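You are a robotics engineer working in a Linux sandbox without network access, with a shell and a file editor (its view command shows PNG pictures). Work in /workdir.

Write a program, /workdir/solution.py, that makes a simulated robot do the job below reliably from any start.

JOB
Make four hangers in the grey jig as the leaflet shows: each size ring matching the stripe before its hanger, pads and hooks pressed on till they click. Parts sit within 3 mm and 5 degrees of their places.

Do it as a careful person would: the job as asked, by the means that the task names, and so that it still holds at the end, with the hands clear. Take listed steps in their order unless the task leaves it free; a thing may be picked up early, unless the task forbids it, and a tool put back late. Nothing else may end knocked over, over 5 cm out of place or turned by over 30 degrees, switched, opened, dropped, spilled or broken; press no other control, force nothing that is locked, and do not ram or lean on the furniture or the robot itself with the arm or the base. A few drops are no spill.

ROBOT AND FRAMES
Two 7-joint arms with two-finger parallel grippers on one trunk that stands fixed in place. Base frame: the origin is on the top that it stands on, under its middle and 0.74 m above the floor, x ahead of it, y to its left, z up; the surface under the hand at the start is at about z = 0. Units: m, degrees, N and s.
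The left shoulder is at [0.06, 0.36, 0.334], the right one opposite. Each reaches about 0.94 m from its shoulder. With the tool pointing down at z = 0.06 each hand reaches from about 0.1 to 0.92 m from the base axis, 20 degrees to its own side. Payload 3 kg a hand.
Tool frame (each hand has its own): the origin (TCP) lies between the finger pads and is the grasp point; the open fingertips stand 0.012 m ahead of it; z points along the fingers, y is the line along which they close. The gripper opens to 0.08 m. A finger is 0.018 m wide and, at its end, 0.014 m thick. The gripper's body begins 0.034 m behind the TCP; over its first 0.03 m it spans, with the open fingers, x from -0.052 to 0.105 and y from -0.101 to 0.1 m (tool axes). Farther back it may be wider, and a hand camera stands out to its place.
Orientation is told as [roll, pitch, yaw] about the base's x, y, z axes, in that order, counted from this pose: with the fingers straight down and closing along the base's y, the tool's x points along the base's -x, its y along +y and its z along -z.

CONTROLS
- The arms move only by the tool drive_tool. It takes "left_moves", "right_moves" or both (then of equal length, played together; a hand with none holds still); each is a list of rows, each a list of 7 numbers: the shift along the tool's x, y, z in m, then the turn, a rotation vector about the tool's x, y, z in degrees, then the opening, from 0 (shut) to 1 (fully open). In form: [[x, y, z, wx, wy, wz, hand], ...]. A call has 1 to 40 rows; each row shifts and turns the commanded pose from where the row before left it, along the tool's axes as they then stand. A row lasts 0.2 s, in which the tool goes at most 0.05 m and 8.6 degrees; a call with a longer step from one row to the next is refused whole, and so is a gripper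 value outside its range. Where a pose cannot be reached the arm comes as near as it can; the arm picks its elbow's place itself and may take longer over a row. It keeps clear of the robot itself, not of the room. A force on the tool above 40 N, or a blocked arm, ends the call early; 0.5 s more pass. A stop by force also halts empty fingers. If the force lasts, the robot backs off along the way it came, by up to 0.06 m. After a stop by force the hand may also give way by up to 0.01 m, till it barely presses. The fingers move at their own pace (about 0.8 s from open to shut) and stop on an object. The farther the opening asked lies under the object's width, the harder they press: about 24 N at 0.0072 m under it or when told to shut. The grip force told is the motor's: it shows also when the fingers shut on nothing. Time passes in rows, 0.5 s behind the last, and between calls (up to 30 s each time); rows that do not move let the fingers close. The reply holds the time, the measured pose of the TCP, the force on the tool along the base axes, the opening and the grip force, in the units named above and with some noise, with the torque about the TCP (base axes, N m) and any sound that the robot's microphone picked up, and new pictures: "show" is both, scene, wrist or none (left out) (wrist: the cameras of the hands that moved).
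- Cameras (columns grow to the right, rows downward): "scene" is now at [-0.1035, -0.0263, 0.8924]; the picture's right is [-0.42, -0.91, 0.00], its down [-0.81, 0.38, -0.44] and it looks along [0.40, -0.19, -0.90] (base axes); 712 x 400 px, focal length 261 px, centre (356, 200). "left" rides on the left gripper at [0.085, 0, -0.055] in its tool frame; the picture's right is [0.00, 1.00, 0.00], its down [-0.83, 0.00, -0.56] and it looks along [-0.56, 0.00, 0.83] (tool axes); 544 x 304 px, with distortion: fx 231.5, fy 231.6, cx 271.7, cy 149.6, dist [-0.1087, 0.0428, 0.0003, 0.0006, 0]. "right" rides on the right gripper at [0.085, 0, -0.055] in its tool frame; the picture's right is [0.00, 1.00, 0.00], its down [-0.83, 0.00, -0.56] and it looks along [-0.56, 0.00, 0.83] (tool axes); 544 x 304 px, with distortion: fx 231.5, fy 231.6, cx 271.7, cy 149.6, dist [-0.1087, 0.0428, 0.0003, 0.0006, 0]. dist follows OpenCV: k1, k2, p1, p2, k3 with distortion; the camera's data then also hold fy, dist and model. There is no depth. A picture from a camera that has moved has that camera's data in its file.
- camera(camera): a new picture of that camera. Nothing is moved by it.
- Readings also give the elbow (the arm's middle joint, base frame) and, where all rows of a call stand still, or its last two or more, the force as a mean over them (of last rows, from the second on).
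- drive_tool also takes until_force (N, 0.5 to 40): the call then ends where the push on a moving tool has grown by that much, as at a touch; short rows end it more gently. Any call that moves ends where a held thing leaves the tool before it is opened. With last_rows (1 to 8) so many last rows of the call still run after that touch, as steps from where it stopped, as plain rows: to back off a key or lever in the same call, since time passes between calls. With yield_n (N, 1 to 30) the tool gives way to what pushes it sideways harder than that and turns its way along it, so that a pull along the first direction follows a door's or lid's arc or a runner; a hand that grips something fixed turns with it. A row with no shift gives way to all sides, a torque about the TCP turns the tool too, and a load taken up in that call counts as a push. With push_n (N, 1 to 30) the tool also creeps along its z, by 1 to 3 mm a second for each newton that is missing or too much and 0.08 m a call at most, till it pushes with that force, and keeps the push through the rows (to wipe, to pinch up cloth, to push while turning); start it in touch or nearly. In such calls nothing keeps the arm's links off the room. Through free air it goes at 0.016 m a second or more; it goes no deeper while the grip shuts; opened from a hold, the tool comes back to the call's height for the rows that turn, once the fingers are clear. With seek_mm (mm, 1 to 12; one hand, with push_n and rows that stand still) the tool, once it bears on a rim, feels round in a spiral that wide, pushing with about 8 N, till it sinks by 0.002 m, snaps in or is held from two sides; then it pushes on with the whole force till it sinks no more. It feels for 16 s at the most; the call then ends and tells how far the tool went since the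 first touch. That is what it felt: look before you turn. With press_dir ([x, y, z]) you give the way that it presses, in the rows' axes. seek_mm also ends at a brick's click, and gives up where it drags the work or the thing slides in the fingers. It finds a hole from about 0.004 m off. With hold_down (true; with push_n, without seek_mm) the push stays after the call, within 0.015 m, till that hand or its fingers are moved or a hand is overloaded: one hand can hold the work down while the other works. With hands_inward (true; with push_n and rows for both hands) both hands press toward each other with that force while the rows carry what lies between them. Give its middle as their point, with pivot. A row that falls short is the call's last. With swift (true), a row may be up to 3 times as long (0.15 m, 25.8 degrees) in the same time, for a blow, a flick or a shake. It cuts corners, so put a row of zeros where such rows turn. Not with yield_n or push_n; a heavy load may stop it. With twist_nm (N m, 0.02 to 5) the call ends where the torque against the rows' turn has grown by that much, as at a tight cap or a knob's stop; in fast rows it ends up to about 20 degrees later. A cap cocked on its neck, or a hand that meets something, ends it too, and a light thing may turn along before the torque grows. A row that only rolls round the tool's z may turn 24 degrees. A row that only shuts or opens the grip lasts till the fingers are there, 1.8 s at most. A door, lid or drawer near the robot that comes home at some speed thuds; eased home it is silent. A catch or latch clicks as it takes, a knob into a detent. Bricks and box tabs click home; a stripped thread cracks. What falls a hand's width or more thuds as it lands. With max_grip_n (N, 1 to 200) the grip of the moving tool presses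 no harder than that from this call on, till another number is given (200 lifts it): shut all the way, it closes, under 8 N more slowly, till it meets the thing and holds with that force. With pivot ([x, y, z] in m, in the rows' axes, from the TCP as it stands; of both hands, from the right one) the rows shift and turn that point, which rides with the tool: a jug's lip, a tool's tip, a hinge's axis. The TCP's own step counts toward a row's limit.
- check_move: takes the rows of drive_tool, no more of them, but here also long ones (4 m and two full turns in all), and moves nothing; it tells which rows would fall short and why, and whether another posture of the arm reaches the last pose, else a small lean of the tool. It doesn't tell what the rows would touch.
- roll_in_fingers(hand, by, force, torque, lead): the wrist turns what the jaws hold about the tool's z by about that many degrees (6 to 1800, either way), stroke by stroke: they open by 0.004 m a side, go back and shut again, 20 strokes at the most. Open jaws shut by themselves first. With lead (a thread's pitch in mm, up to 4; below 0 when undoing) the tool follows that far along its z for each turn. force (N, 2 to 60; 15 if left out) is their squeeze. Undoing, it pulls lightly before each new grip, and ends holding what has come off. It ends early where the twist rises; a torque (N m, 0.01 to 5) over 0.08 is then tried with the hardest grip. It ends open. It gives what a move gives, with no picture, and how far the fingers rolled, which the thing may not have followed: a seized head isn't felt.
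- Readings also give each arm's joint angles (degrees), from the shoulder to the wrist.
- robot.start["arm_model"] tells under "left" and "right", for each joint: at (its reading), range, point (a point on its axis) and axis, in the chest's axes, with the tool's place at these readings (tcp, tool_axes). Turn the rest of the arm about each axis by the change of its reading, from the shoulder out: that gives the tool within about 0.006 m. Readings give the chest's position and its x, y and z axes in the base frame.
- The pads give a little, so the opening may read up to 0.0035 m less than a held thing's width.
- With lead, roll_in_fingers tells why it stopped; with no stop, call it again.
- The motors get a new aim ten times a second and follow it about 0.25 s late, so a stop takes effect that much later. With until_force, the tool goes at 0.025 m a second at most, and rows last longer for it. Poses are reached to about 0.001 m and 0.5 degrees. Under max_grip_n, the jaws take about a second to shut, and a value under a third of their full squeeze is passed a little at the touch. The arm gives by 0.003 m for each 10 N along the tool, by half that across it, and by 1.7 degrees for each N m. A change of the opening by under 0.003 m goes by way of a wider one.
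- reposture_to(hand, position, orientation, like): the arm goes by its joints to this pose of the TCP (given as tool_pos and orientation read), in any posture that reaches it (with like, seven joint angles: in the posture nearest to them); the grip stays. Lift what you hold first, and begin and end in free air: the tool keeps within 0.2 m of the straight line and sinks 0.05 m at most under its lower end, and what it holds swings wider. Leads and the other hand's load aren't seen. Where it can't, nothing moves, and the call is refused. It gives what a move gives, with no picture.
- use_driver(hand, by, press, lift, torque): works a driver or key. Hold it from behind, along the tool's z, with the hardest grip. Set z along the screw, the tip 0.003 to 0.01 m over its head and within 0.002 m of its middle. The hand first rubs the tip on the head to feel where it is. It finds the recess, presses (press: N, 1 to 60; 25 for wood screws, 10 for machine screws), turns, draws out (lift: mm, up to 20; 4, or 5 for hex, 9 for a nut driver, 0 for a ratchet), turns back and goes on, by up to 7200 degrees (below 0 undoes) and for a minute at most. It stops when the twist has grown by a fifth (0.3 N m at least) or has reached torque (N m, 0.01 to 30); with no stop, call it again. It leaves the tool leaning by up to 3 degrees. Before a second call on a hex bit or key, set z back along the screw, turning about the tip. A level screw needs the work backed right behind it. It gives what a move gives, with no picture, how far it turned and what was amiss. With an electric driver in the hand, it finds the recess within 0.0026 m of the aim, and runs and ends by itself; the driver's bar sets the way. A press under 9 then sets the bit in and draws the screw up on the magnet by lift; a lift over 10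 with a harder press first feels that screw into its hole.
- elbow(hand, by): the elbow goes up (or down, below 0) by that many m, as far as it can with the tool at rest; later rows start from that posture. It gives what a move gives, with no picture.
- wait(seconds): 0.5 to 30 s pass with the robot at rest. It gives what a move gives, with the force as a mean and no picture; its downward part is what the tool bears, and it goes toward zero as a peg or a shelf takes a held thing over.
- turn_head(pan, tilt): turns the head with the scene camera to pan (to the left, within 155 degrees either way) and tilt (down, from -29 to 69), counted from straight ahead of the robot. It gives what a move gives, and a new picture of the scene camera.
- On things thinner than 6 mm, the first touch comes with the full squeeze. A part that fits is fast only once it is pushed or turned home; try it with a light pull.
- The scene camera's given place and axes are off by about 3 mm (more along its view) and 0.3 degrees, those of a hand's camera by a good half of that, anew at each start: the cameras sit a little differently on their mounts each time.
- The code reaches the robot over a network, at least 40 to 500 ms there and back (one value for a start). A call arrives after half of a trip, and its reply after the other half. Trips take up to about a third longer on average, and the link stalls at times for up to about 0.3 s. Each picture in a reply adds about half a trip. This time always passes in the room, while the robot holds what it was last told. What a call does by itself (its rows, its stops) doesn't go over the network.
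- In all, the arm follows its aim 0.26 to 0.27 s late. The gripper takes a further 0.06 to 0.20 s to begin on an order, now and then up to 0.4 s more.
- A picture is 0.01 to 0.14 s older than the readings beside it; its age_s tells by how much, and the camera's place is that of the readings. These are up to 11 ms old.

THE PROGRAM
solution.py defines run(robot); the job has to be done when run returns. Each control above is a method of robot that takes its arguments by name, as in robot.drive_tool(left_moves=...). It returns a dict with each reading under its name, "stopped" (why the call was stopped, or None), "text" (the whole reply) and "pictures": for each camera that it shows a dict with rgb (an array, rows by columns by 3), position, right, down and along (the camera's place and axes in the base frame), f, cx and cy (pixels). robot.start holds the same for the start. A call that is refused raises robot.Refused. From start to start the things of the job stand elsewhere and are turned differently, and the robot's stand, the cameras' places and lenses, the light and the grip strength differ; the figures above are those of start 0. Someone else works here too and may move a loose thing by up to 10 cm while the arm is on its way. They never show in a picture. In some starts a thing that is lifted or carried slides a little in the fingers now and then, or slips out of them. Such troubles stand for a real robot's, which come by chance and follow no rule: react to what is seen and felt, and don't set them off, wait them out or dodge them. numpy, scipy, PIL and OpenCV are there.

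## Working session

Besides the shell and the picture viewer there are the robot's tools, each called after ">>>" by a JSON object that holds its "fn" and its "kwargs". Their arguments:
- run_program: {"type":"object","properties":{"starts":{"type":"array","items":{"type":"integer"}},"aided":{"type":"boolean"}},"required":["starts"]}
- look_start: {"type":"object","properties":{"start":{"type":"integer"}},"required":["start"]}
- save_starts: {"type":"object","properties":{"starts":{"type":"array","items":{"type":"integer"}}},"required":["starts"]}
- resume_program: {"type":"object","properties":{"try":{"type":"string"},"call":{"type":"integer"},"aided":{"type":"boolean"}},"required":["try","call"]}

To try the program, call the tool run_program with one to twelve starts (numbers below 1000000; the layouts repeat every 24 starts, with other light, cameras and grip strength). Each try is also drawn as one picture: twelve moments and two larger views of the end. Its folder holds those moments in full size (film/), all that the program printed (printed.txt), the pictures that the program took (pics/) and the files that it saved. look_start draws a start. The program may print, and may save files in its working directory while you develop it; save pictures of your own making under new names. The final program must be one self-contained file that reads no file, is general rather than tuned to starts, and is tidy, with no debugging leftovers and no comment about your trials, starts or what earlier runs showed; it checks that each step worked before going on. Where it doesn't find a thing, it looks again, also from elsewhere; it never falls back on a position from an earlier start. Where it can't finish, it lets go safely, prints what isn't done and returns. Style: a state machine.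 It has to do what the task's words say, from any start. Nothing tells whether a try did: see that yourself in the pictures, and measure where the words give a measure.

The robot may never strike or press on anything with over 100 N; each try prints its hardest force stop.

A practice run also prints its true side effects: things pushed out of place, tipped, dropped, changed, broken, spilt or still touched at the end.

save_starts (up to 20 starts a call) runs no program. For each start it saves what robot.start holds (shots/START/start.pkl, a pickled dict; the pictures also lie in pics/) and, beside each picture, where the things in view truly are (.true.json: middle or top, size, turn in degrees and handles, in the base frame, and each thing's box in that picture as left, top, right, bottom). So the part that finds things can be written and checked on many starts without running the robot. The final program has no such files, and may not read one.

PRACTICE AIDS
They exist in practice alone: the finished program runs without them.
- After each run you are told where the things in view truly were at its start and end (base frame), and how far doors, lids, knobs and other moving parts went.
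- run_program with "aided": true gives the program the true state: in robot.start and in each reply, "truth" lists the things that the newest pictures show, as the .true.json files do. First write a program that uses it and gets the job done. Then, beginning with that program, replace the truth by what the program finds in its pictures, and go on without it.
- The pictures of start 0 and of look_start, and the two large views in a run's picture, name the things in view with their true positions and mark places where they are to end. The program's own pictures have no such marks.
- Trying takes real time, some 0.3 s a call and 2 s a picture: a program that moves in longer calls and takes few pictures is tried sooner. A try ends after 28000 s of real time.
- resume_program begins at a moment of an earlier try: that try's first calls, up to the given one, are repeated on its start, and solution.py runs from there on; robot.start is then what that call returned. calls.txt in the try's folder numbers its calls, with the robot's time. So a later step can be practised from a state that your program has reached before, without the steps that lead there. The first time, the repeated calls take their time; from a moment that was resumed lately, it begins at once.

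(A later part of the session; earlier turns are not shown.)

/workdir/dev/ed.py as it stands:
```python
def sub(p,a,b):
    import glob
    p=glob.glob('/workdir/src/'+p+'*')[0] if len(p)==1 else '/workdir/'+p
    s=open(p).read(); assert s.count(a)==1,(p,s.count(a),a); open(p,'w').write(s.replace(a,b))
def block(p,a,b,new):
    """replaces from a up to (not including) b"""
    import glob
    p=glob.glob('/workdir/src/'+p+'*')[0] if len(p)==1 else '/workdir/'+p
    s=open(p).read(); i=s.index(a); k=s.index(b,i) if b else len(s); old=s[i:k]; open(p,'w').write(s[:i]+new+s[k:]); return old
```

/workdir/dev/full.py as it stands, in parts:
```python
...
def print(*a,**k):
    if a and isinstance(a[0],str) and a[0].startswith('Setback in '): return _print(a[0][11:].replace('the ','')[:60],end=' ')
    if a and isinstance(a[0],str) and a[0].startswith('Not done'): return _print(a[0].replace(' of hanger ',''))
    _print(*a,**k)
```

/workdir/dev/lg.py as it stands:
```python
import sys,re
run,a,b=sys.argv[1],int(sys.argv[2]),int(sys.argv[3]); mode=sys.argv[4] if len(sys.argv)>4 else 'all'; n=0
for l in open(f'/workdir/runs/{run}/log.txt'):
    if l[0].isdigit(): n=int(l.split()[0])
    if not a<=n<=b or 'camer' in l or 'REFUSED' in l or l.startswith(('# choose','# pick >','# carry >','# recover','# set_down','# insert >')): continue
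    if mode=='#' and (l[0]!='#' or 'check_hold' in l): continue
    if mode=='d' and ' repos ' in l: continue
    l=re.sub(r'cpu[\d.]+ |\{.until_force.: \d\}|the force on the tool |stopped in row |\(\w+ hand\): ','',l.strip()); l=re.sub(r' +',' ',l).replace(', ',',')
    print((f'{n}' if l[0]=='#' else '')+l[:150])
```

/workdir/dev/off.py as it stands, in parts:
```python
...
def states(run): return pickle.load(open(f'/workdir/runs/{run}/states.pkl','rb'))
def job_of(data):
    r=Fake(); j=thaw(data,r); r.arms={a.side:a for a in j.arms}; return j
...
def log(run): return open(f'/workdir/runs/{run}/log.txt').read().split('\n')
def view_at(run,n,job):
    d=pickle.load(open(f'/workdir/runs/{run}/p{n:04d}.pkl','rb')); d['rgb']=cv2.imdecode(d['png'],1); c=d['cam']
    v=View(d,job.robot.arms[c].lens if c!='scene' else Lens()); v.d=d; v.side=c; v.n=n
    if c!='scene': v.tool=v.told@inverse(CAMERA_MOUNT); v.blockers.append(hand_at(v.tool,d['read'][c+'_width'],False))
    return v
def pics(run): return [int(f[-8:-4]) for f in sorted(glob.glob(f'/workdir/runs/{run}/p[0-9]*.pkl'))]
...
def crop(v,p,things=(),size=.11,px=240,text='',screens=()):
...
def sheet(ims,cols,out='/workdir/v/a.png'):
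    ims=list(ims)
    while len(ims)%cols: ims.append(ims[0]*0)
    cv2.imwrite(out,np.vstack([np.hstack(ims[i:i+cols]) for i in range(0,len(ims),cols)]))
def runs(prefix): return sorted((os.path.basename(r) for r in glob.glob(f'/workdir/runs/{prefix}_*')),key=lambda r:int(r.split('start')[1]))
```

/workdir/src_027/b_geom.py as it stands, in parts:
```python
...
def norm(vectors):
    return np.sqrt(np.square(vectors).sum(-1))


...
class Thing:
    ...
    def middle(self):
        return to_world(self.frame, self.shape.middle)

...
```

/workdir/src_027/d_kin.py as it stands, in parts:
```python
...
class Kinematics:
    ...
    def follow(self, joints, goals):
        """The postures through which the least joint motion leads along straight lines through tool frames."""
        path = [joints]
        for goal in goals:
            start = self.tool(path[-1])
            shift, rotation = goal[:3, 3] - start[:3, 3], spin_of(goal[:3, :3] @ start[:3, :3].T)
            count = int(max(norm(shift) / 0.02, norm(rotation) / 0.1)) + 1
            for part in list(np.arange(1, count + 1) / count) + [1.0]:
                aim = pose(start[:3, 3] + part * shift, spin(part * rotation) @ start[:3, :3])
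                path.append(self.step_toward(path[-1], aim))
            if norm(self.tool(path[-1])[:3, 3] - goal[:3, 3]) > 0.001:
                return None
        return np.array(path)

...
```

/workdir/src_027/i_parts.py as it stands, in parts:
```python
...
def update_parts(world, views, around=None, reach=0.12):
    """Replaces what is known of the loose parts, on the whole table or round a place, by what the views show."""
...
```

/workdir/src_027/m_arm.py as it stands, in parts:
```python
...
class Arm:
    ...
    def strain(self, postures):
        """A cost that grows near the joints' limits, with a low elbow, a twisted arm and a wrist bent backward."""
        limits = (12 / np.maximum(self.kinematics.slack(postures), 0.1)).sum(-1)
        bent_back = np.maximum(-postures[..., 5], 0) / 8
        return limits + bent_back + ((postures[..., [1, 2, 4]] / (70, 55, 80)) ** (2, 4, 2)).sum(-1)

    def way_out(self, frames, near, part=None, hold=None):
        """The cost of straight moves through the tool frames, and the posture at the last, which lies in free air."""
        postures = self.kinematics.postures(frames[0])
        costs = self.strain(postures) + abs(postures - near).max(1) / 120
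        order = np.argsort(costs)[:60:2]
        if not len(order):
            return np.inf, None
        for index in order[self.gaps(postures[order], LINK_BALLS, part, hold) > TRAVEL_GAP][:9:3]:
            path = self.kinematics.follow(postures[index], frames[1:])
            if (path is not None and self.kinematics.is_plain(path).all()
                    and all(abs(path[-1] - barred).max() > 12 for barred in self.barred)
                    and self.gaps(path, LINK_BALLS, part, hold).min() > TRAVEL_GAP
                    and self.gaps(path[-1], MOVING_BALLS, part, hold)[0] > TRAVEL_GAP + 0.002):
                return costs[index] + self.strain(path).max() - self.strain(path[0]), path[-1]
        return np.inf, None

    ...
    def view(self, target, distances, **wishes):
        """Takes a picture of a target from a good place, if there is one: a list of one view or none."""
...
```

```bash
cd /workdir/dev && export OMP_NUM_THREADS=1 OPENBLAS_NUM_THREADS=1 && python - <<'E'
from ed import *
sub('d','list(np.arange(1, count + 1) / count) + [1.0]:','list(np.arange(1, count + 1) / count) + [1.0, 1.0]:')
sub('m','''                return costs[index] + self.strain(path).max() - self.strain(path[0]), path[-1]''','''                haste = abs(np.diff(path, axis=0)).max(initial=0) / 6
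                return costs[index] + self.strain(path).max() - self.strain(path[0]) + haste, path[-1]''')
E
cd .. && ./mk.sh && cd dev && cat ../src/g_fit.py ../src/e_view.py && cat > q3.py <<'E'
from off import *
ims=[]
for run in runs('026')+['022_start2']:
    L=log(run); n=0; P=pics(run)
    for i,l in enumerate(L):
        if l[:1].isdigit(): n=int(l.split()[0])
        if 'TROUBLE inspect no body' in l: print(run,n,l[48:170])
E
python q3.py
```

```text
# ------------------------------------------------------------------------------------ fitting shapes to pictures

@dataclass
class Edges:
    """Points on a thing's visible edges: in its own frame, and in a picture with their outward normals.

    Lower edges melt into the thing's shadow, so their lengths count for less.
    """
    points: np.ndarray
    pixels: np.ndarray
    normals: np.ndarray
    lengths: np.ndarray
    outer: np.ndarray


def visible_edges(view, thing, screens=(), creases=True):
    shape = thing.shape
    to_eye = unit(to_local(thing.frame, view.eye) - shape.edge)
    front_a, front_b = (shape.face_a * to_eye).sum(1) > 0, (shape.face_b * to_eye).sum(1) > 0
    outer = front_a != front_b
    sharp = (shape.face_a * shape.face_b).sum(1) < 0.65
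    chosen = np.flatnonzero(outer | (front_a & sharp & creases))
    places = to_world(thing.frame, shape.edge[chosen])
    outward = unit(shape.face_a + shape.face_b)[chosen] @ thing.frame[:3, :3].T
    pixels = view.project(places)
    along = view.project(places + MM * shape.tangent[chosen] @ thing.frame[:3, :3].T) - pixels
    normals = unit(along[:, ::-1] * (1, -1))
    normals *= np.where(((view.project(places + MM * outward) - pixels) * normals).sum(1) < 0, -1, 1)[:, None]
    shown = view.shows(places + 0.3 * MM * outward, [thing, *screens])
    lengths = norm(along) * shape.length[chosen] / MM * np.where(outward[:, 2] < -0.5, 0.35, 1)
    return Edges(shape.edge[chosen][shown], pixels[shown], normals[shown], lengths[shown], outer[chosen][shown])


def find_edges(view, edges, reach):
    """For each edge point, how far out along its normal the picture's edge lies (px) and how clear that is (0 to 1)."""
    offsets = np.arange(-reach - 1, reach + 1.1, 0.5)
    lines = edges.pixels[:, None] + offsets[:, None] * edges.normals[:, None]
    sideways = edges.normals[:, None, ::-1] * (1, -1)
    left, middle, right = (sample(view.smooth, lines + side * sideways) for side in (-1, 0, 1))
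    profile = (left + middle + right) / 3
    step = norm(profile[:, 2:] - profile[:, :-2]) + 1e-6
    slant = norm(right - left)[:, 1:-1] / 2 / step
    contrast = step / (norm(profile[:, 1:-1]) + 40)
    clear = contrast ** 2 / (contrast ** 2 + 0.02 ** 2) / (1 + (slant / 0.45) ** 4)
    before, here, after = step[:, :-2], step[:, 1:-1], step[:, 2:]
    peaks = np.where((here >= before) & (here > after), clear[:, 1:-1], 0)
    merit = peaks * contrast[:, 1:-1] ** 0.3 * np.exp(-(offsets[2:-2] / reach) ** 2)
    best = (np.arange(len(merit)), merit.argmax(1))
    between = (after - before)[best] / np.maximum(2 * (2 * here - before - after)[best], 1e-6)
    return offsets[2:-2][best[1]] + 0.5 * np.clip(between, -0.5, 0.5), peaks[best]


def fit(thing, views, screens=(), reaches=(6, 4, 3, 2, 1.5), shift_mm=10, turn_deg=20, about=None, creases=True):
    """Moves a thing till its edges lie on the pictures'.

    Edges are sought within each reach (mm) in turn. Shift and turn say how far the thing may be off, along and about
    the axes of the given frame; without one, of the base's axes through its middle.
    """
    start, about = thing.frame, pose(thing.middle) if about is None else about
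    pivot = about[:3, 3]
    scaled = np.kron(np.eye(2), about[:3, :3]) / np.r_[np.ones(3) * shift_mm * MM, np.radians(np.ones(3) * turn_deg)]
    stiffness = scaled @ scaled.T
    for reach_mm in reaches:
        slopes, errors, weights, scales = [np.zeros((0, 6))], [], [], []
        for view in views:
            edges = visible_edges(view, thing, screens, creases)
            if len(edges.points) > 3:
                reach = np.clip(round(reach_mm * MM * view.focus[0] / norm(thing.middle - view.eye)), 2, 14)
                offsets, clear = find_edges(view, edges, reach)
                places = to_world(thing.frame, edges.points)
                moved = view.project(places[:, None] + 1e-4 * np.eye(3)) - edges.pixels[:, None]
                slope = np.einsum("nij,nj->ni", moved, edges.normals) / 1e-4
                slopes.append(np.hstack([slope, np.cross(places - pivot, slope)]))
                errors.extend(offsets)
                weights.extend(clear * edges.lengths * np.where(edges.outer, 0.3, 0.2))
                scales.extend([reach / 3] * len(offsets))
        slopes = np.vstack(slopes)
        drift = np.r_[pivot - about[:3, 3], spin_of(thing.frame[:3, :3] @ start[:3, :3].T)]
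        change = np.zeros(6)
        for width in (4, 2, 1, 1):
            misfit = (errors - slopes @ change) / np.multiply(scales, width)
            weighted = slopes.T * (weights / (1 + misfit ** 2) ** 2)
            change = np.linalg.solve(weighted @ slopes + stiffness, weighted @ errors - stiffness @ drift)
        thing.frame = pose(pivot + change[:3], spin(change[3:])) @ shifted(thing.frame, -pivot)
        pivot = pivot + change[:3]


def edge_support(thing, views, screens=(), creases=False):
    """The share of a thing's visible edges that the pictures bear out."""
    found, total = 0.0, 10.0
    for view in views:
        edges = visible_edges(view, thing, screens, creases)
        if len(edges.points):
            offsets, clear = find_edges(view, edges, 2)
            found += edges.lengths @ (clear * np.exp(-(offsets / 1.2) ** 2))
            total += edges.lengths.sum()
    return found / total


# ---------------------------------------------------------------------------------------------------- pictures

OPPONENTS = np.array([(1, 0), (-0.5, 0.866), (-0.5, -0.866)], np.float32)
HUES = {"yellow": 50, "red": 0, "green": 132, "blue": -143}


@dataclass
class Lens:
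    """What is learnt about one camera: how it really sits on its mount, its colour cast and how vivid it is."""
    offset: np.ndarray = field(default_factory=pose)
    cast: np.ndarray = field(default_factory=lambda: np.zeros(2, np.float32))
    vividness: float = 1.0


class View:
    """A picture with its camera's pose and with the robot's own parts that stand before it."""

    def __init__(self, picture, lens, blockers=()):
        axes = Rotation.from_matrix(np.column_stack([picture[k] for k in ("right", "down", "along")])).as_matrix()
        self.told = pose(picture["position"], axes)
        self.lens, self.blockers = lens, list(blockers)
        self.focus = float(picture["f"]), float(picture.get("fy", picture["f"]))
        self.centre = float(picture["cx"]), float(picture["cy"])
        self.distortion = [float(value) for value in picture.get("dist", np.zeros(5))]
        self.rgb = np.asarray(picture["rgb"], np.float32)
        self.smooth = cv2.GaussianBlur(self.rgb, (0, 0), 0.7)
        self.memory = {}

    @property
    def frame(self):
        return self.told @ self.lens.offset

    @property
    def eye(self):
        return self.frame[:3, 3]

    def project(self, points):
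        return self.pixels(*np.moveaxis(to_local(self.frame, points), -1, 0))

    def pixels(self, right, down, along):
        along = np.maximum(along, 1e-3)
        x, y = np.clip(right / along, -4, 4), np.clip(down / along, -4, 4)
        k1, k2, p1, p2, k3 = self.distortion
        r2 = x * x + y * y
        stretch = 1 + r2 * (k1 + r2 * (k2 + r2 * k3)) + 2 * (p2 * x + p1 * y)
        return np.stack([(x * stretch + p2 * r2) * self.focus[0] + self.centre[0],
                         (y * stretch + p1 * r2) * self.focus[1] + self.centre[1]], axis=-1)

    def outline(self, things):
        """A mask of the pixels that the things cover."""
        mask = np.zeros(self.rgb.shape[:2], np.uint8)
        for thing in things:
            for piece in thing.shape.pieces:
                corners = to_world(thing.frame, piece)
                if to_local(self.frame, corners)[:, 2].max() > 0.02:
                    pixels = np.round(self.project(corners) * 16).astype(np.int32)
                    cv2.fillConvexPoly(mask, cv2.convexHull(pixels), 1, shift=4)
        return mask

    @cached_property
    def free(self):
        free = 1 - cv2.dilate(self.outline(self.blockers), np.ones((7, 7), np.uint8))
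        return np.pad(free[3:-3, 3:-3], 3)

    def shows(self, points, things=()):
        """Which points lie in the picture and are hidden neither by the robot nor by one of the things."""
        shown = sample(self.free, self.project(points)) > 0
        eye, middle = self.eye, points.mean(0)
        line, spread = np.linspace(eye, middle, 16), norm(points - middle).max() + norm(middle - eye) / 30
        for thing in things:
            if thing.distance(line).min() < spread:
                shown &= ~thing.hides(eye, points + 1.5 * MM * unit(eye - points))
        return shown

    @property
    def chroma(self):
        """Two colour coordinates for each pixel (toward red, toward yellow) that do not depend on the shading."""
        return (np.log(self.smooth + 8) @ OPPONENTS - self.lens.cast) / self.lens.vividness


def sample(image, pixels):
    flat = np.asarray(pixels, np.float32).reshape(-1, 2)
    width = min(len(flat), 1024) + 1
    rows = np.concatenate([flat, np.zeros((width - len(flat) % width, 2), np.float32)]).reshape(-1, width, 2)
    values = cv2.remap(image, rows, None, cv2.INTER_LINEAR).reshape((-1,) + image.shape[2:])
    return values[:len(flat)].reshape(np.shape(pixels)[:-1] + image.shape[2:])


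def tinted(chroma, hue, least, spread=16):
    """How surely (0 to 1) a chroma has a hue and is at least that strong."""
    off = (np.degrees(np.arctan2(chroma[..., 1], chroma[..., 0])) - hue + 180) % 360 - 180
    return ramp(norm(chroma), 0.7 * least, 1.3 * least) * ramp(abs(off), 1.4 * spread, 0.6 * spread)


def ramp(values, none, full):
    return np.clip((values - none) / (full - none), 0, 1).astype(np.float32)


026_start2 81  was body[0.16  0.13  0.043] yaw-45 tilt0 c0.64 TRUE d[-36.6  33.9   0. ] yaw-45 tilt0
026_start2 152  was body[0.38  0.11  0.051] yaw-45 tilt0 c0.68 TRUE d[-77.7  35.6   0. ] yaw-90 tilt0
026_start2 194  was body[0.141 0.03  0.043] yaw-0 tilt0 c0.61 TRUE d[-52.3  58.6 -32. ] yaw-4 tilt99
026_start2 318  was body[0.28  0.09  0.051] yaw-0 tilt0 c0.63 TRUE d[89.9 -1.4 26. ] yaw-1 tilt12
026_start4 166  was body[0.321 0.228 0.014] yaw-47 tilt90 c0.63 TRUE d[ 1.3  0.7 31. ] yaw-46 tilt66
026_start5 101  was body[ 0.281 -0.19   0.051] yaw-90 tilt0 c0.64 TRUE d[  -0.  -111.6    0. ] yaw-90 tilt0
026_start5 132  was body[0.381 0.309 0.051] yaw-45 tilt0 c0.62 TRUE d[-78.8  35.5   0. ] yaw-90 tilt0
026_start6 122  was body[0.38  0.21  0.051] yaw135 tilt0 c0.65 TRUE d[-77.9  35.    0. ] yaw-90 tilt0
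026_start7 73  was body[ 0.321 -0.089  0.051] yaw180 tilt0 c0.61 TRUE d[ 86.1 -21.  -11. ] yaw-175 tilt44
026_start7 265  was body[0.14  0.65  0.043] yaw90 tilt0 c0.54 TRUE d[ 279.4 -509.4   12. ] yaw-90 tilt0
026_start7 362  was body[0.363 0.14  0.055] yaw-90 tilt0 c0.65 TRUE d[-3.3  2.1  6. ] yaw-88 tilt3
026_start7 436  was body[ 0.32  -0.091  0.051] yaw134 tilt0 c0.54 TRUE d[ 89.7 -27.5 -21. ] yaw-173 tilt68
026_start7 509  was body[ 0.321 -0.089  0.051] yaw135 tilt0 c0.54 TRUE d[ 89.5 -27.8 -22. ] yaw-173 tilt68
026_start20 75  was body[ 0.32  -0.09   0.051] yaw-180 tilt0 c0.68 TRUE d[114.1  -5.5  -4. ] yaw-175 tilt19
026_start20 161  was body[0.2   0.649 0.043] yaw90 tilt0 c0.67 TRUE d[  -0.5 -130.3    0. ] yaw90 tilt0
026_start20 269  was body[0.16  0.149 0.043] yaw135 tilt0 c0.60 TRUE d[145.6 -12.8 -25. ] yaw-16 tilt90
026_start20 309  was body[ 0.321 -0.09   0.051] yaw180 tilt0 c0.62 TRUE d[ 58.3  41.8 -29. ] yaw-177 tilt113
026_start21 76  was body[0.16  0.13  0.043] yaw-90 tilt0 c0.69 TRUE d[ 9.3 91.4  0. ] yaw-95 tilt0
026_start21 112  was body[ 0.341 -0.21   0.051] yaw0 tilt0 c0.69 TRUE d[ 52.5  15.2 -17. ] yaw-174 tilt122
026_start21 184  was body[ 0.161 -0.011  0.043] yaw45 tilt0 c0.72 TRUE d[-22.7 -19.4   0. ] yaw51 tilt0
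022_start2 70  was body[0.345 0.145 0.051] yaw-90 tilt0 c0.49 TRUE d[23.9  0.1 -5. ] yaw-90 tilt38
022_start2 167  was body[0.369 0.145 0.05 ] yaw90 tilt38 c0.43 TRUE d[ 49.   -1.4 -21.6] yaw-92 tilt85
022_start2 274  was body[ 0.041 -0.69   0.043] yaw90 tilt0 c0.66 TRUE d[ 0.4 -4.4 -6. ] yaw-90 tilt4
022_start2 285  was body[0.452 0.141 0.022] yaw-92 tilt110 c0.38 TRUE d[ -0.1   6.7 -15.8] yaw-94 tilt90
```

```bash
cd /workdir/dev && export OMP_NUM_THREADS=1 OPENBLAS_NUM_THREADS=1 && cat > q3.py <<'E'
from off import *
def cases():
  for run in runs('026')+['022_start2']:
    L=log(run); n=0; P=pics(run); S=None
    for i,l in enumerate(L):
        if l[:1].isdigit(): n=int(l.split()[0])
        if 'TROUBLE inspect no body' in l:
            S=S or states(run)
            k,_,d=[s for s in S if s[0]<n and s[1]=='inspect'][-1]
            j=job_of(d); V=[view_at(run,p,j) for p in P if k<p<=n]
            yield run,n,j,V
if __name__=='__main__':
  ims=[]
  for run,n,j,V in cases():
    s=j.part; w=j.world; known=[p for p in w.parts if p is not s]
    t=time.process_time()
    for m in range(2,len(V)+1): update_parts(w,V[:m][-3:],s.middle)
    T={tuple(np.round(t['centre'],3)):t for v in V for t in v.d['truth'] if t['name'].endswith('body')}
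    out=[]
    for c,tr in T.items():
        if any(norm(p.middle-c)<.006 for p in known if p in w.parts or p.fitted): continue
        near=[p for p in w.parts if p.kind=='body' and norm(p.middle-c)<.006]
        if near and any(norm(p.middle-c)<.006 for p in known): continue
        out.append(f"t{tr['tilt']} d{norm(s.middle-c)*1000:.0f} "+(f'ok{near[0].certainty:.2f}' if near else 'MISS'))
        if not near: ims+=[crop(v,np.array(c),[p for p in w.parts if p.kind=='body'],.36,250,f'{run[4:]} {n}') for v in V[-3:]]
    false=[(p.middle.round(3),round(p.tilt),round(p.certainty,2)) for p in w.parts if p.kind=='body' and not p.fitted and p not in known and not any(norm(p.middle-c)<.006 for c in T)]
    print(run,n,len(V),out,'FALSE' if false else '',false or '',f'{time.process_time()-t:.0f}s')
  sheet(ims[:36],6)
E
python q3.py
```

```text
026_start2 81 4 ['t0 d50 ok0.50']   4s
026_start2 152 4 ['t106 d138 ok0.60', 't24 d281 MISS', 't24 d281 MISS', 't99 d294 MISS']   2s
026_start2 194 4 ['t99 d85 MISS']   5s
026_start2 318 4 ['t12 d94 MISS', 't83 d177 MISS']   6s
026_start4 166 4 ['t66 d31 ok0.58', 't24 d296 MISS', 't91 d169 MISS']   4s
026_start5 101 4 ['t0 d112 ok0.54', 't0 d358 MISS']   13s
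026_start5 132 4 ['t92 d128 ok0.56', 't0 d273 MISS']   4s
026_start6 122 4 ['t90 d119 ok0.73', 't0 d260 MISS', 't0 d326 MISS']   4s
026_start7 73 4 ['t44 d89 MISS']   19s
026_start7 265 4 ['t107 d786 MISS', 't63 d814 MISS']   3s
026_start7 362 4 ['t107 d1067 MISS', 't3 d7 MISS', 't64 d262 MISS']   10s
026_start7 436 4 ['t107 d1216 MISS', 't3 d101 MISS', 't68 d96 MISS']   24s
026_start7 509 4 ['t107 d1215 MISS', 't5 d101 MISS', 't68 d96 MISS']   21s
026_start20 75 4 ['t19 d114 MISS']   18s
026_start20 161 4 ['t0 d130 ok0.53', 't19 d780 MISS']   4s
026_start20 269 4 ['t90 d148 ok0.76', 't19 d366 MISS', 't2 d199 MISS', 't113 d295 MISS']   5s
026_start20 309 4 ['t19 d113 MISS', 't2 d439 MISS', 't113 d77 ok0.62']   20s
026_start21 76 4 ['t0 d92 ok0.63']   3s
026_start21 112 4 ['t122 d57 MISS']   15s
026_start21 184 4 ['t122 d300 MISS', 't0 d30 ok0.52']   7s
022_start2 70 4 ['t38 d24 MISS', 't11 d52 MISS']   12s
022_start2 167 4 ['t85 d54 MISS', 't109 d90 MISS']   7s
022_start2 274 4 ['t4 d7 MISS', 't90 d934 MISS']   6s
022_start2 285 4 ['t4 d931 MISS', 't90 d17 MISS']   6s
```

View /workdir/v/a.png

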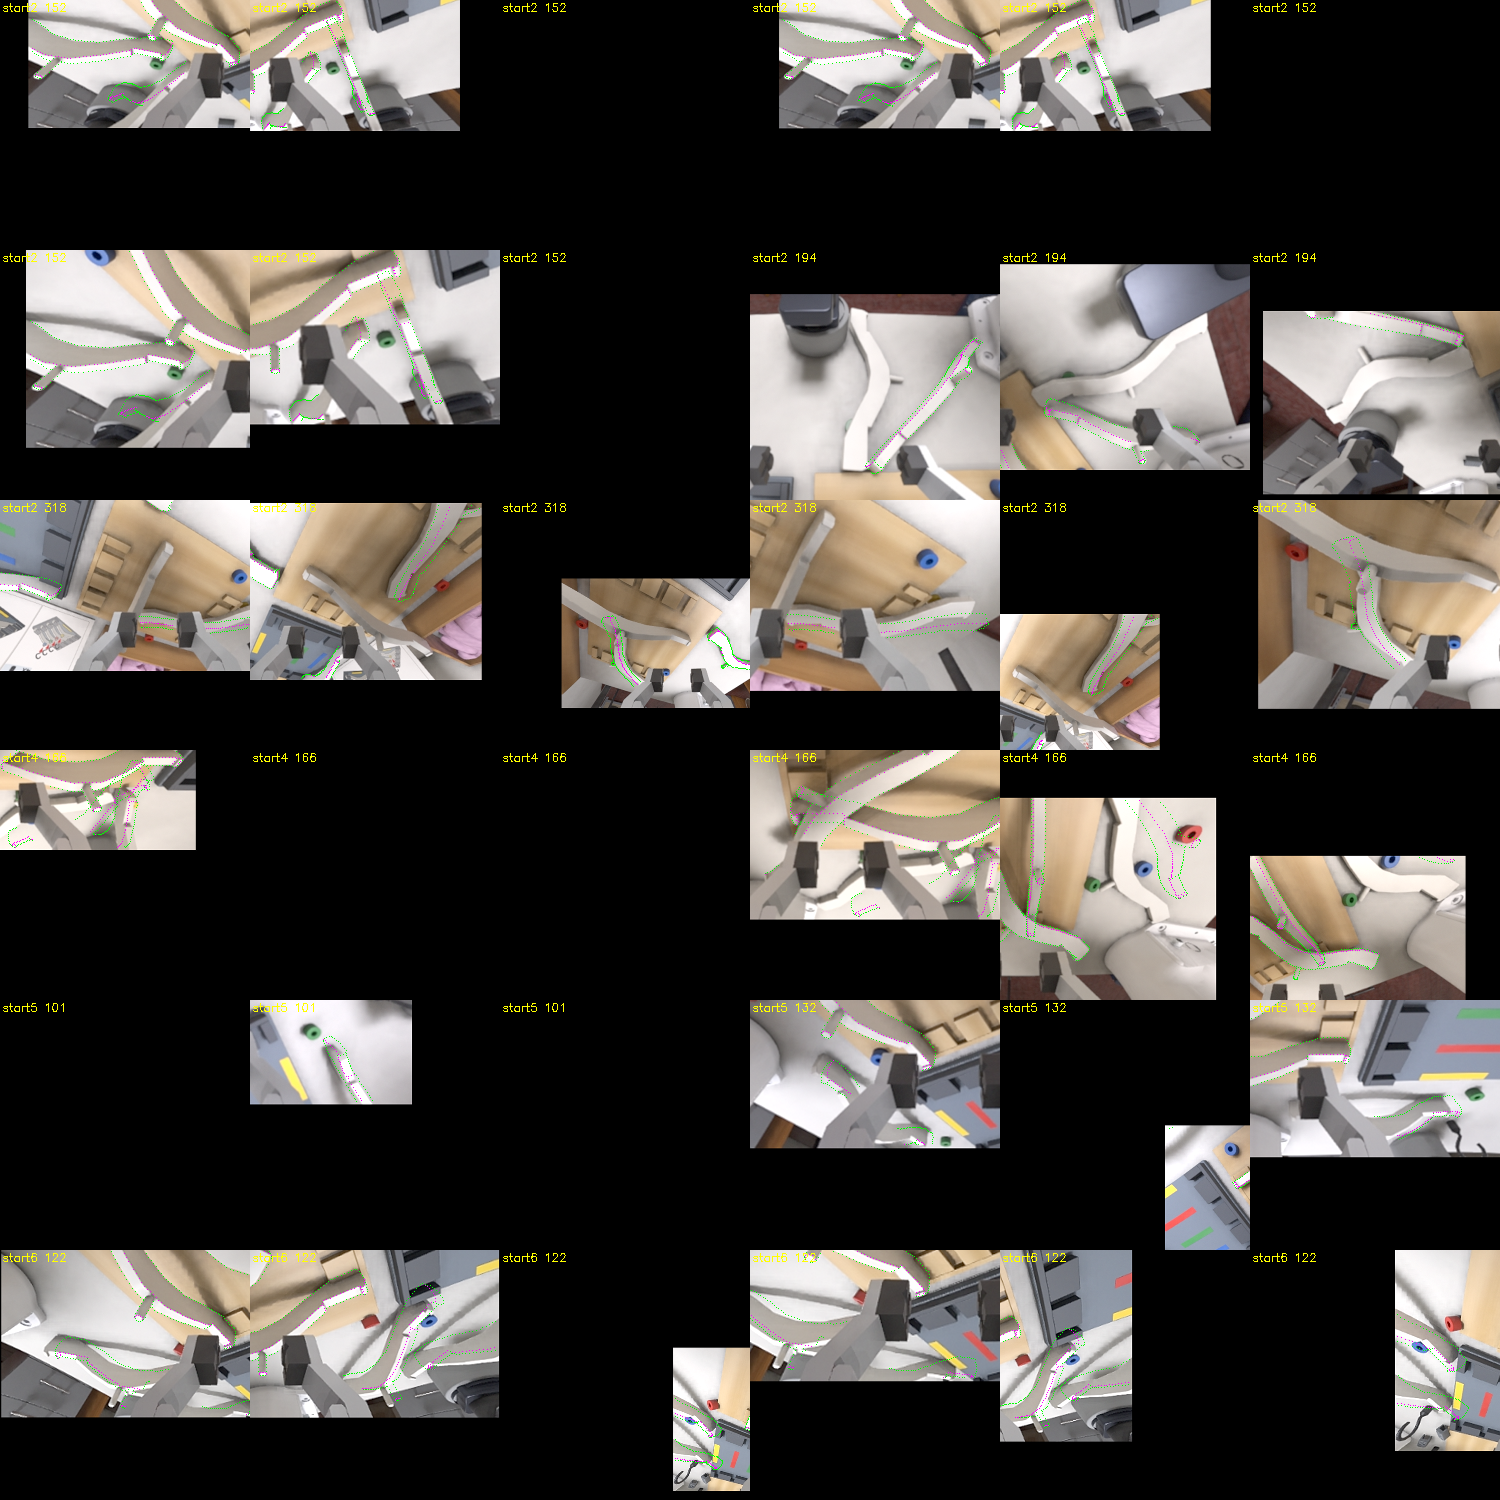

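```bash
cd /workdir/runs && grep -l -i "slipped\|slid in" */log.txt; for f in $(grep -l -i "slipped out" */log.txt); do echo == $f; grep -n -i -B7 "slipped out" $f | grep -v "camer\|check " | cut -c1-150 | awk '{print}' | head -16; done | cut -c1-140 | head -90
```

```text
022_start2/log.txt
026_start2/log.txt
== 022_start2/log.txt
62-57 drive l {'until_force': 4} 82.0 [0.3446, 0.1457, 0.1011] [-0.3, 0.0, -90.0] [0.7, -0.4, 0.0] 0.0204   
64-59 drive l {'until_force': 4} 84.7 [0.3459, 0.146, 0.0645] [0.0, 0.2, -90.0] [0.6, 0.5, 0.0] 0.0204   
65-60 drive l  86.1 [0.3459, 0.1461, 0.0645] [0.0, 0.2, -90.0] [0.3, 0.0, 0.0] 0.0114   
66-# pick > carry cpu0.1 body[0.345 0.146 0.051] yaw-90 tilt0 c0.49  
67-61 drive l  87.8 [0.3451, 0.1454, 0.1421] [0.2, 0.1, -90.0] [-0.1, 0.1, 0.4] 0.0002   
68:# TROUBLE check_hold the body slipped out of the fingers body[0.345 0.146 0.051] yaw-90 tilt0 c0.49 TRUE d[ 0.7 -0.6  0. ] yaw-90 tilt0
69:# TROUBLE carry the body slipped out of the fingers body[0.345 0.146 0.051] yaw-90 tilt0 c0.49 TRUE d[ 0.7 -0.6  0. ] yaw-90 tilt0
```

```bash
cd /workdir/runs; grep -n -i -B4 "slid in\|slipped" 026_start2/log.txt | cut -c1-160 | head -14; grep -l "left the\|leaves the\|no longer\|thud" */log.txt | tr '\n' ' '; grep -h -o "'heard': '[^']*'" 02[267]*/log.txt | sort | uniq -c; grep -h -i "stopped" 02[267]*/log.txt | sed 's/.*stopped/stopped/' | sed 's/[0-9.]\+/N/g' | cut -c1-100 | sort | uniq -c | sort -rn | head
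```

```text
123-96 drive l {'until_force': 3} 174.2 [0.4339, 0.146, 0.101] [0.0, -0.1, -90.1] [-0.8, 0.2, 0.1] 0.0069   
124-97 drive l  175.4 [0.4328, 0.145, 0.1424] [0.2, 0.4, -90.0] [1.0, 0.1, -0.6] 0.0069   
125-# lift > carry cpu0.0 body[0.433 0.146 0.051] yaw-90 tilt0 c0.61  
126-98 camer l        {'taken': ''} 
127:# TROUBLE check_hold the body slid in the fingers body[0.433 0.145 0.128] yaw-90 tilt1 c0.61 TRUE d[  0.2  -0.5 -24.3] yaw-90 tilt0
128:# TROUBLE carry the body slid in the fingers body[0.433 0.145 0.128] yaw-90 tilt1 c0.61 TRUE d[  0.2  -0.5 -24.3] yaw-90 tilt0
019_start27/log.txt 022_start10/log.txt 022_start2/log.txt 022_start5/log.txt 026_start7/log.txt 027_start5/log.txt     123 'heard': 'snap'
      2 'heard': 'thud'
    186 stopped in row N (right hand): the force on the tool changed by as much as was asked; the commanded 
    156 stopped in row N (left hand): the force on the tool changed by as much as was asked; the commanded p
     36 stopped in row N (left hand): it sank and bears again, or is held from two sides; the commanded pose
     30 stopped in row N (right hand): it sank and bears again, or is held from two sides; the commanded pos
      4 stopped in row N (left hand): the held thing left the tool; the commanded pose is now the measured o
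      3 stopped in row N (left hand): the force on the tool passed its limit at N N (the readings are from a
      2 stopped (left hand): the force on the tool passed its limit at N N (the readings are from after the 
      1 stopped in row N (right hand): the force on the tool passed its limit at N N (the readings are from 
      1 stopped (left hand): the held thing left the tool; the commanded pose is now the measured one  [N, -
```

```bash
cd /workdir && sed -n 1,204p src/b_geom.py | grep -v '^\s*$' | sed -n 50,175p
```

```text
    joints = [point * MM + circle[:, :2] @ (side, Y) for point, side in zip(points, across)]
    return [np.vstack(ends) for ends in zip(joints, joints[1:])]
class Shape:
    """A union of convex pieces, with points along their edges for fitting and for clearance checks."""
    def __init__(self, pieces, spacing):
        self.pieces = pieces
        hulls = [ConvexHull(piece) for piece in pieces]
        planes = [np.unique(hull.equations.round(7), axis=0) for hull in hulls]
        self.planes = np.vstack(planes)
        self.first_plane = np.cumsum([0] + [len(p) for p in planes[:-1]])
        samples = np.array([sample for hull in hulls for sample in self._edge_samples(hull, spacing * MM)])
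        self.edge, stretch, self.face_a, self.face_b = self._without_seams(samples).transpose(1, 0, 2)
        self.tangent, self.length = unit(stretch), norm(stretch)
        self.corners = np.vstack(pieces)
        points = np.vstack([self.corners, samples[:, 0]])
        points = points[self.distance(points) > -0.5 * MM]
        self.points = points[np.unique(np.round(points / (0.5 * spacing * MM)), axis=0, return_index=True)[1]]
        self.middle = (self.corners.min(0) + self.corners.max(0)) / 2
        self.half = self.corners.max(0) - self.middle
        self.radius = norm(self.corners - self.middle).max()
    @staticmethod
    def _edge_samples(hull, spacing):
        normals = hull.equations[:, :3]
        for i, neighbours in enumerate(hull.neighbors):
            for corner, j in enumerate(neighbours):
                if j > i and normals[i] @ normals[j] < 0.9999:
                    start, end = hull.points[np.delete(hull.simplices[i], corner)]
                    count = max(1, round(norm(end - start) / spacing))
                    for part in (np.arange(count) + 0.5) / count:
                        yield start + part * (end - start), (end - start) / count, normals[i], normals[j]
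    def _without_seams(self, samples):
        """Keeps edges between two open faces. Where two pieces meet at an angle, their open faces make one edge."""
        place, _, face_a, face_b = samples.transpose(1, 0, 2)
        open_a, open_b = (self.distance(place - 0.5 * MM * unit(np.cross(np.cross(face, other), face)) + 0.1 * MM * face) > 0
                          for face, other in ((face_a, face_b), (face_b, face_a)))
        halves = samples[open_a != open_b]
        halves[:, 2] = np.where(open_a[:, None], face_a, face_b)[open_a != open_b]
        i, j = np.nonzero(np.triu(norm(halves[:, None, 0] - halves[:, 0]) < 1e-6, 1))
        joined = np.concatenate([halves[i, :3], halves[j, 2:3]], axis=1)
        return np.vstack([samples[open_a & open_b], joined[norm(joined[:, 2] - joined[:, 3]) > 0.01]])
    def distance(self, points):
        """A lower bound of the distance of points in the shape's own frame; negative inside."""
        heights = points @ self.planes[:, :3].T + self.planes[:, 3]
        return np.maximum.reduceat(heights, self.first_plane, axis=-1).min(-1)
    def entry(self, eye, points):
        """How far along each line from the eye to a point it enters the shape (1 is at the point), and by which plane."""
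        height = self.planes[:, :3] @ eye + self.planes[:, 3]
        slope = (points - eye) @ self.planes[:, :3].T + 1e-12
        crossing = -height / slope
        entering = np.where(slope < 0, crossing, -np.inf)
        enter = np.maximum.reduceat(entering, self.first_plane, axis=1)
        leave = np.minimum.reduceat(np.where(slope > 0, crossing, np.inf), self.first_plane, axis=1)
        first = np.where((enter < leave) & (leave > 0), enter, np.inf).min(1)
        return first, (entering == first[:, None]).argmax(1)
@dataclass(eq=False)
class Thing:
    """A shape at a pose. The margin is the room that the robot leaves round it."""
    kind: str
    shape: Shape
    frame: np.ndarray
    margin: float = 0.002
    colour: str = ""
    certainty: float = 0.0
    fitted: bool = False
    @property
    def name(self):
        return self.kind, self.colour
    @property
    def middle(self):
        return to_world(self.frame, self.shape.middle)
    @property
    def top(self):
        return np.r_[self.middle[:2], to_world(self.frame, self.shape.corners)[:, 2].max()]
    @property
    def bottom(self):
        return to_world(self.frame, self.shape.corners)[:, 2].min()
    @property
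    def tilt(self):
        return angle_between(self.frame[:3, 2], Z)
    def distance(self, points):
        return self.shape.distance(to_local(self.frame, points))
    def hides(self, eye, points):
        return self.shape.entry(to_local(self.frame, eye), to_local(self.frame, points))[0] < 1
    def gap(self, other):
        """The room between two things; exact only where it is small."""
        least = max(0.02, other.margin + 0.01)
        apart = max(other.distance(self.middle) - self.shape.radius, self.distance(other.middle) - other.shape.radius)
        if apart > least:
            return apart
        for a, b in ((self, other), (other, self)):
            points = to_world(inverse(b.frame) @ a.frame, a.shape.points)
            near = points[norm(points - b.shape.middle) < b.shape.radius + max(least, 0)]
            if len(near):
                least = min(least, b.shape.distance(near).min())
        return least
    def overlaps(self, other):
        """Whether the two share so much room that they cannot both be there."""
        return (norm(self.middle - other.middle) < self.shape.radius + other.shape.radius
                and max(np.mean(b.distance(to_world(a.frame, a.shape.points[::3])) < MM)
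                        for a, b in ((self, other), (other, self))) > 0.2)
```

```bash
cd /workdir/runs; for f in 019_start27 022_start10 022_start2 022_start5 027_start5; do echo == $f; grep -B2 -A3 "left the tool" $f/log.txt | sed 's/stopped in row//; s/; the commanded pose is now the measured o.*//' | cut -c1-150; done; cd ../dev; python lg.py 026_start2 94 100
```

```text
== 019_start27
58 repos r  202.4 [0.3119, 0.1958, 0.1589] [-0.1, 0.0, 110.5] [0.3, 0.6, 0.1] 0.0204  
59 repos r  207.2 [0.3248, -0.2063, 0.1949] [0.2, 0.0, -147.9] [0.7, 0.4, -0.3] 0.0204  
60 repos r  213.9 [0.3499, -0.1018, 0.1393] [0.1, -0.2, -47.1] [0.1, 0.3, -0.2] 0.0 stopped (right hand): the held thing left the tool
== 022_start10
193 drive l  370.2 [0.1809, -0.3077, 0.0178] [0.0, -30.8, -140.0] [-0.8, 0.6, -0.4] 0.0398   
# pick > carry cpu0.6 pad[ 0.175 -0.312  0.008] yaw-40 tilt0 c0.62  
194 drive l  372.8 [0.1941, -0.2955, 0.1019] [0.1, -30.8, -139.9] [-0.7, 0.4, 0.1] 0.0003  5 (left hand): the held thing left the tool
# TROUBLE carry  5 (left hand): the held thing left the tool
# recover > choose cpu0.0 pad[ 0.189 -0.3    0.009] yaw-40 tilt0 c0.62  
# choose > inspect cpu0.0 pad[ 0.376 -0.5    0.016] yaw36 tilt0 c0.57  
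195 repos l  377.7 [0.2113, 0.1781, 0.355] [-0.7, -5.6, -68.8] [-0.1, -0.4, -0.1] 0.0003   [16, -74, 24, 165, 27, 84, -47]
== 022_start2
# TROUBLE carry the body slipped out of the fingers body[0.345 0.146 0.051] yaw-90 tilt0 c0.49 TRUE d[ 0.7 -0.6  0. ] yaw-90 tilt0
# recover > inspect cpu0.0 body[0.345 0.145 0.051] yaw-90 tilt0 c0.49  
62 repos l  88.8 [0.3452, 0.1452, 0.1419] [0.1, 0.1, -90.0] [-0.1, 0.6, -0.2] 0.0002 stopped (left hand): the held thing left the tool
63 repos l  90.7 [0.356, 0.1636, 0.152] [0.0, -0.1, -119.9] [-0.3, -0.4, 0.3] 0.0002   [38, -12, -5, 164, -2, 28, -85]
64 camer l        {'taken': ''} 
65 repos l  94.1 [0.3634, 0.1342, 0.1524] [0.0, -0.1, 150.1] [0.2, -0.8, -0.6] 0.0002   [50, -8, -14, 160, -4, 28, -170]
== 022_start5
155 repos l  318.3 [0.2504, 0.0399, 0.1398] [0.0, -12.1, -90.0] [0.3, 0.7, 0.1] 0.0002   [-60, 19, 105, 165, -41, 15, -6]
156 check l         
157 drive l {'until_force': 4} 320.1 [0.2508, 0.0399, 0.1399] [0.0, -12.1, -89.9] [0.1, 0.0, -0.1] 0.0002  1 (left hand): the held thing left the tool
# TROUBLE carry the left hand met something body[0.3   0.342 0.129] yaw-90 tilt0 c0.40 TRUE d[0.2 1.  0.1] yaw-90 tilt0
# recover > inspect cpu0.0 body[0.251 0.04  0.055] yaw-90 tilt0 c0.40  
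158 repos l  323.6 [0.2512, 0.0398, 0.1907] [0.1, -12.3, -90.0] [0.3, 0.6, -0.2] 0.0002   [-71, 32, 118, 164, -44, 30, -3]
== 027_start5
# check_hold > None cpu0.0 redring[0.321 0.531 0.043] yaw-135 tilt0 c0.65 TRUE d[-145.1 -138.6  -37.5] yaw-160 tilt0 
# carry > set_down cpu0.0 redring[0.321 0.531 0.043] yaw-135 tilt0 c0.65  
496 drive l {'until_force': 3} 1085.8 [0.3255, 0.528, 0.0471] [0.0, 52.0, -15.5] [0.4, -0.6, -0.1] 0.0108  4 (left hand): the held thing left the tool
497 drive l {'until_force': 2} 1092.6 [0.3253, 0.5286, 0.0265] [0.1, 51.8, -15.4] [0.1, 0.9, -0.1] 0.0  29 (left hand): the force on the tool changed 
# set_down > release cpu0.0 redring[0.321 0.531 0.043] yaw-135 tilt0 c0.65  
498 drive l {'max_grip_n': 200} 1094.1 [0.3252, 0.5286, 0.0264] [0.1, 51.8, -15.4] [-0.7, -0.4, -0.5] 0.0381   
94 drive l 171.3 [0.4333,0.1455,0.0653] [0.0,-0.1,-90.0] [0.5,0.2,-0.6] 0.0203
95 drive l {'max_grip_n': 200} 172.2 [0.4332,0.1456,0.0651] [-0.1,-0.1,-90.0] [-0.1,0.1,0.1] 0.0113
96 drive l 174.2 [0.4339,0.146,0.101] [0.0,-0.1,-90.1] [-0.8,0.2,0.1] 0.0069
97 drive l 175.4 [0.4328,0.145,0.1424] [0.2,0.4,-90.0] [1.0,0.1,-0.6] 0.0069
97# lift > carry body[0.433 0.146 0.051] yaw-90 tilt0 c0.61
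98# TROUBLE check_hold the body slid in the fingers body[0.433 0.145 0.128] yaw-90 tilt1 c0.61 TRUE d[ 0.2 -0.5 -24.3] yaw-90 tilt0
98# TROUBLE carry the body slid in the fingers body[0.433 0.145 0.128] yaw-90 tilt1 c0.61 TRUE d[ 0.2 -0.5 -24.3] yaw-90 tilt0
99# check_hold > None body[0.433 0.146 0.101] yaw-90 tilt1 c0.61 TRUE d[-0.1 -1.3 2.6] yaw-90 tilt0
100 drive l 176.4 [0.4322,0.1454,0.1708] [0.1,0.5,-90.0] [-0.1,0.3,-0.8] 0.0069
```

```bash
cd /workdir/dev && export OMP_NUM_THREADS=1 OPENBLAS_NUM_THREADS=1 && cat > q4.py <<'E'
from q3 import *
def edge_map(view):
    logs = np.log(cv2.GaussianBlur(view.rgb, (0, 0), 1.0) + 20)
    dx, dy = (cv2.Sobel(logs, -1, *order) for order in ((1, 0), (0, 1)))
    grain = np.percentile(np.hypot(dx, dy).max(2), 30)
    edges = cv2.Canny(*(np.int16(100 * d / grain) for d in (dx, dy)), 200, 400, L2gradient=True) * view.free
    return edges,grain
if __name__=='__main__':
  ims=[]
  for run,n,j,V in cases():
    if (run[4:],n) in (('start2',194),('start2',318),('start7',73),('start2',70)):
        for v in V[1:3]:
            e,g=edge_map(v); print(g); im=(v.rgb[:,:,::-1]*.7).astype(np.uint8); im[e>0]=(0,255,0); ims.append(im)
  sheet(ims,2)
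E
python q4.py
```

```text
0.026547868
0.051558975
0.039873842
0.044117626
0.056449346
0.04022533
0.05598816
0.04172772
```

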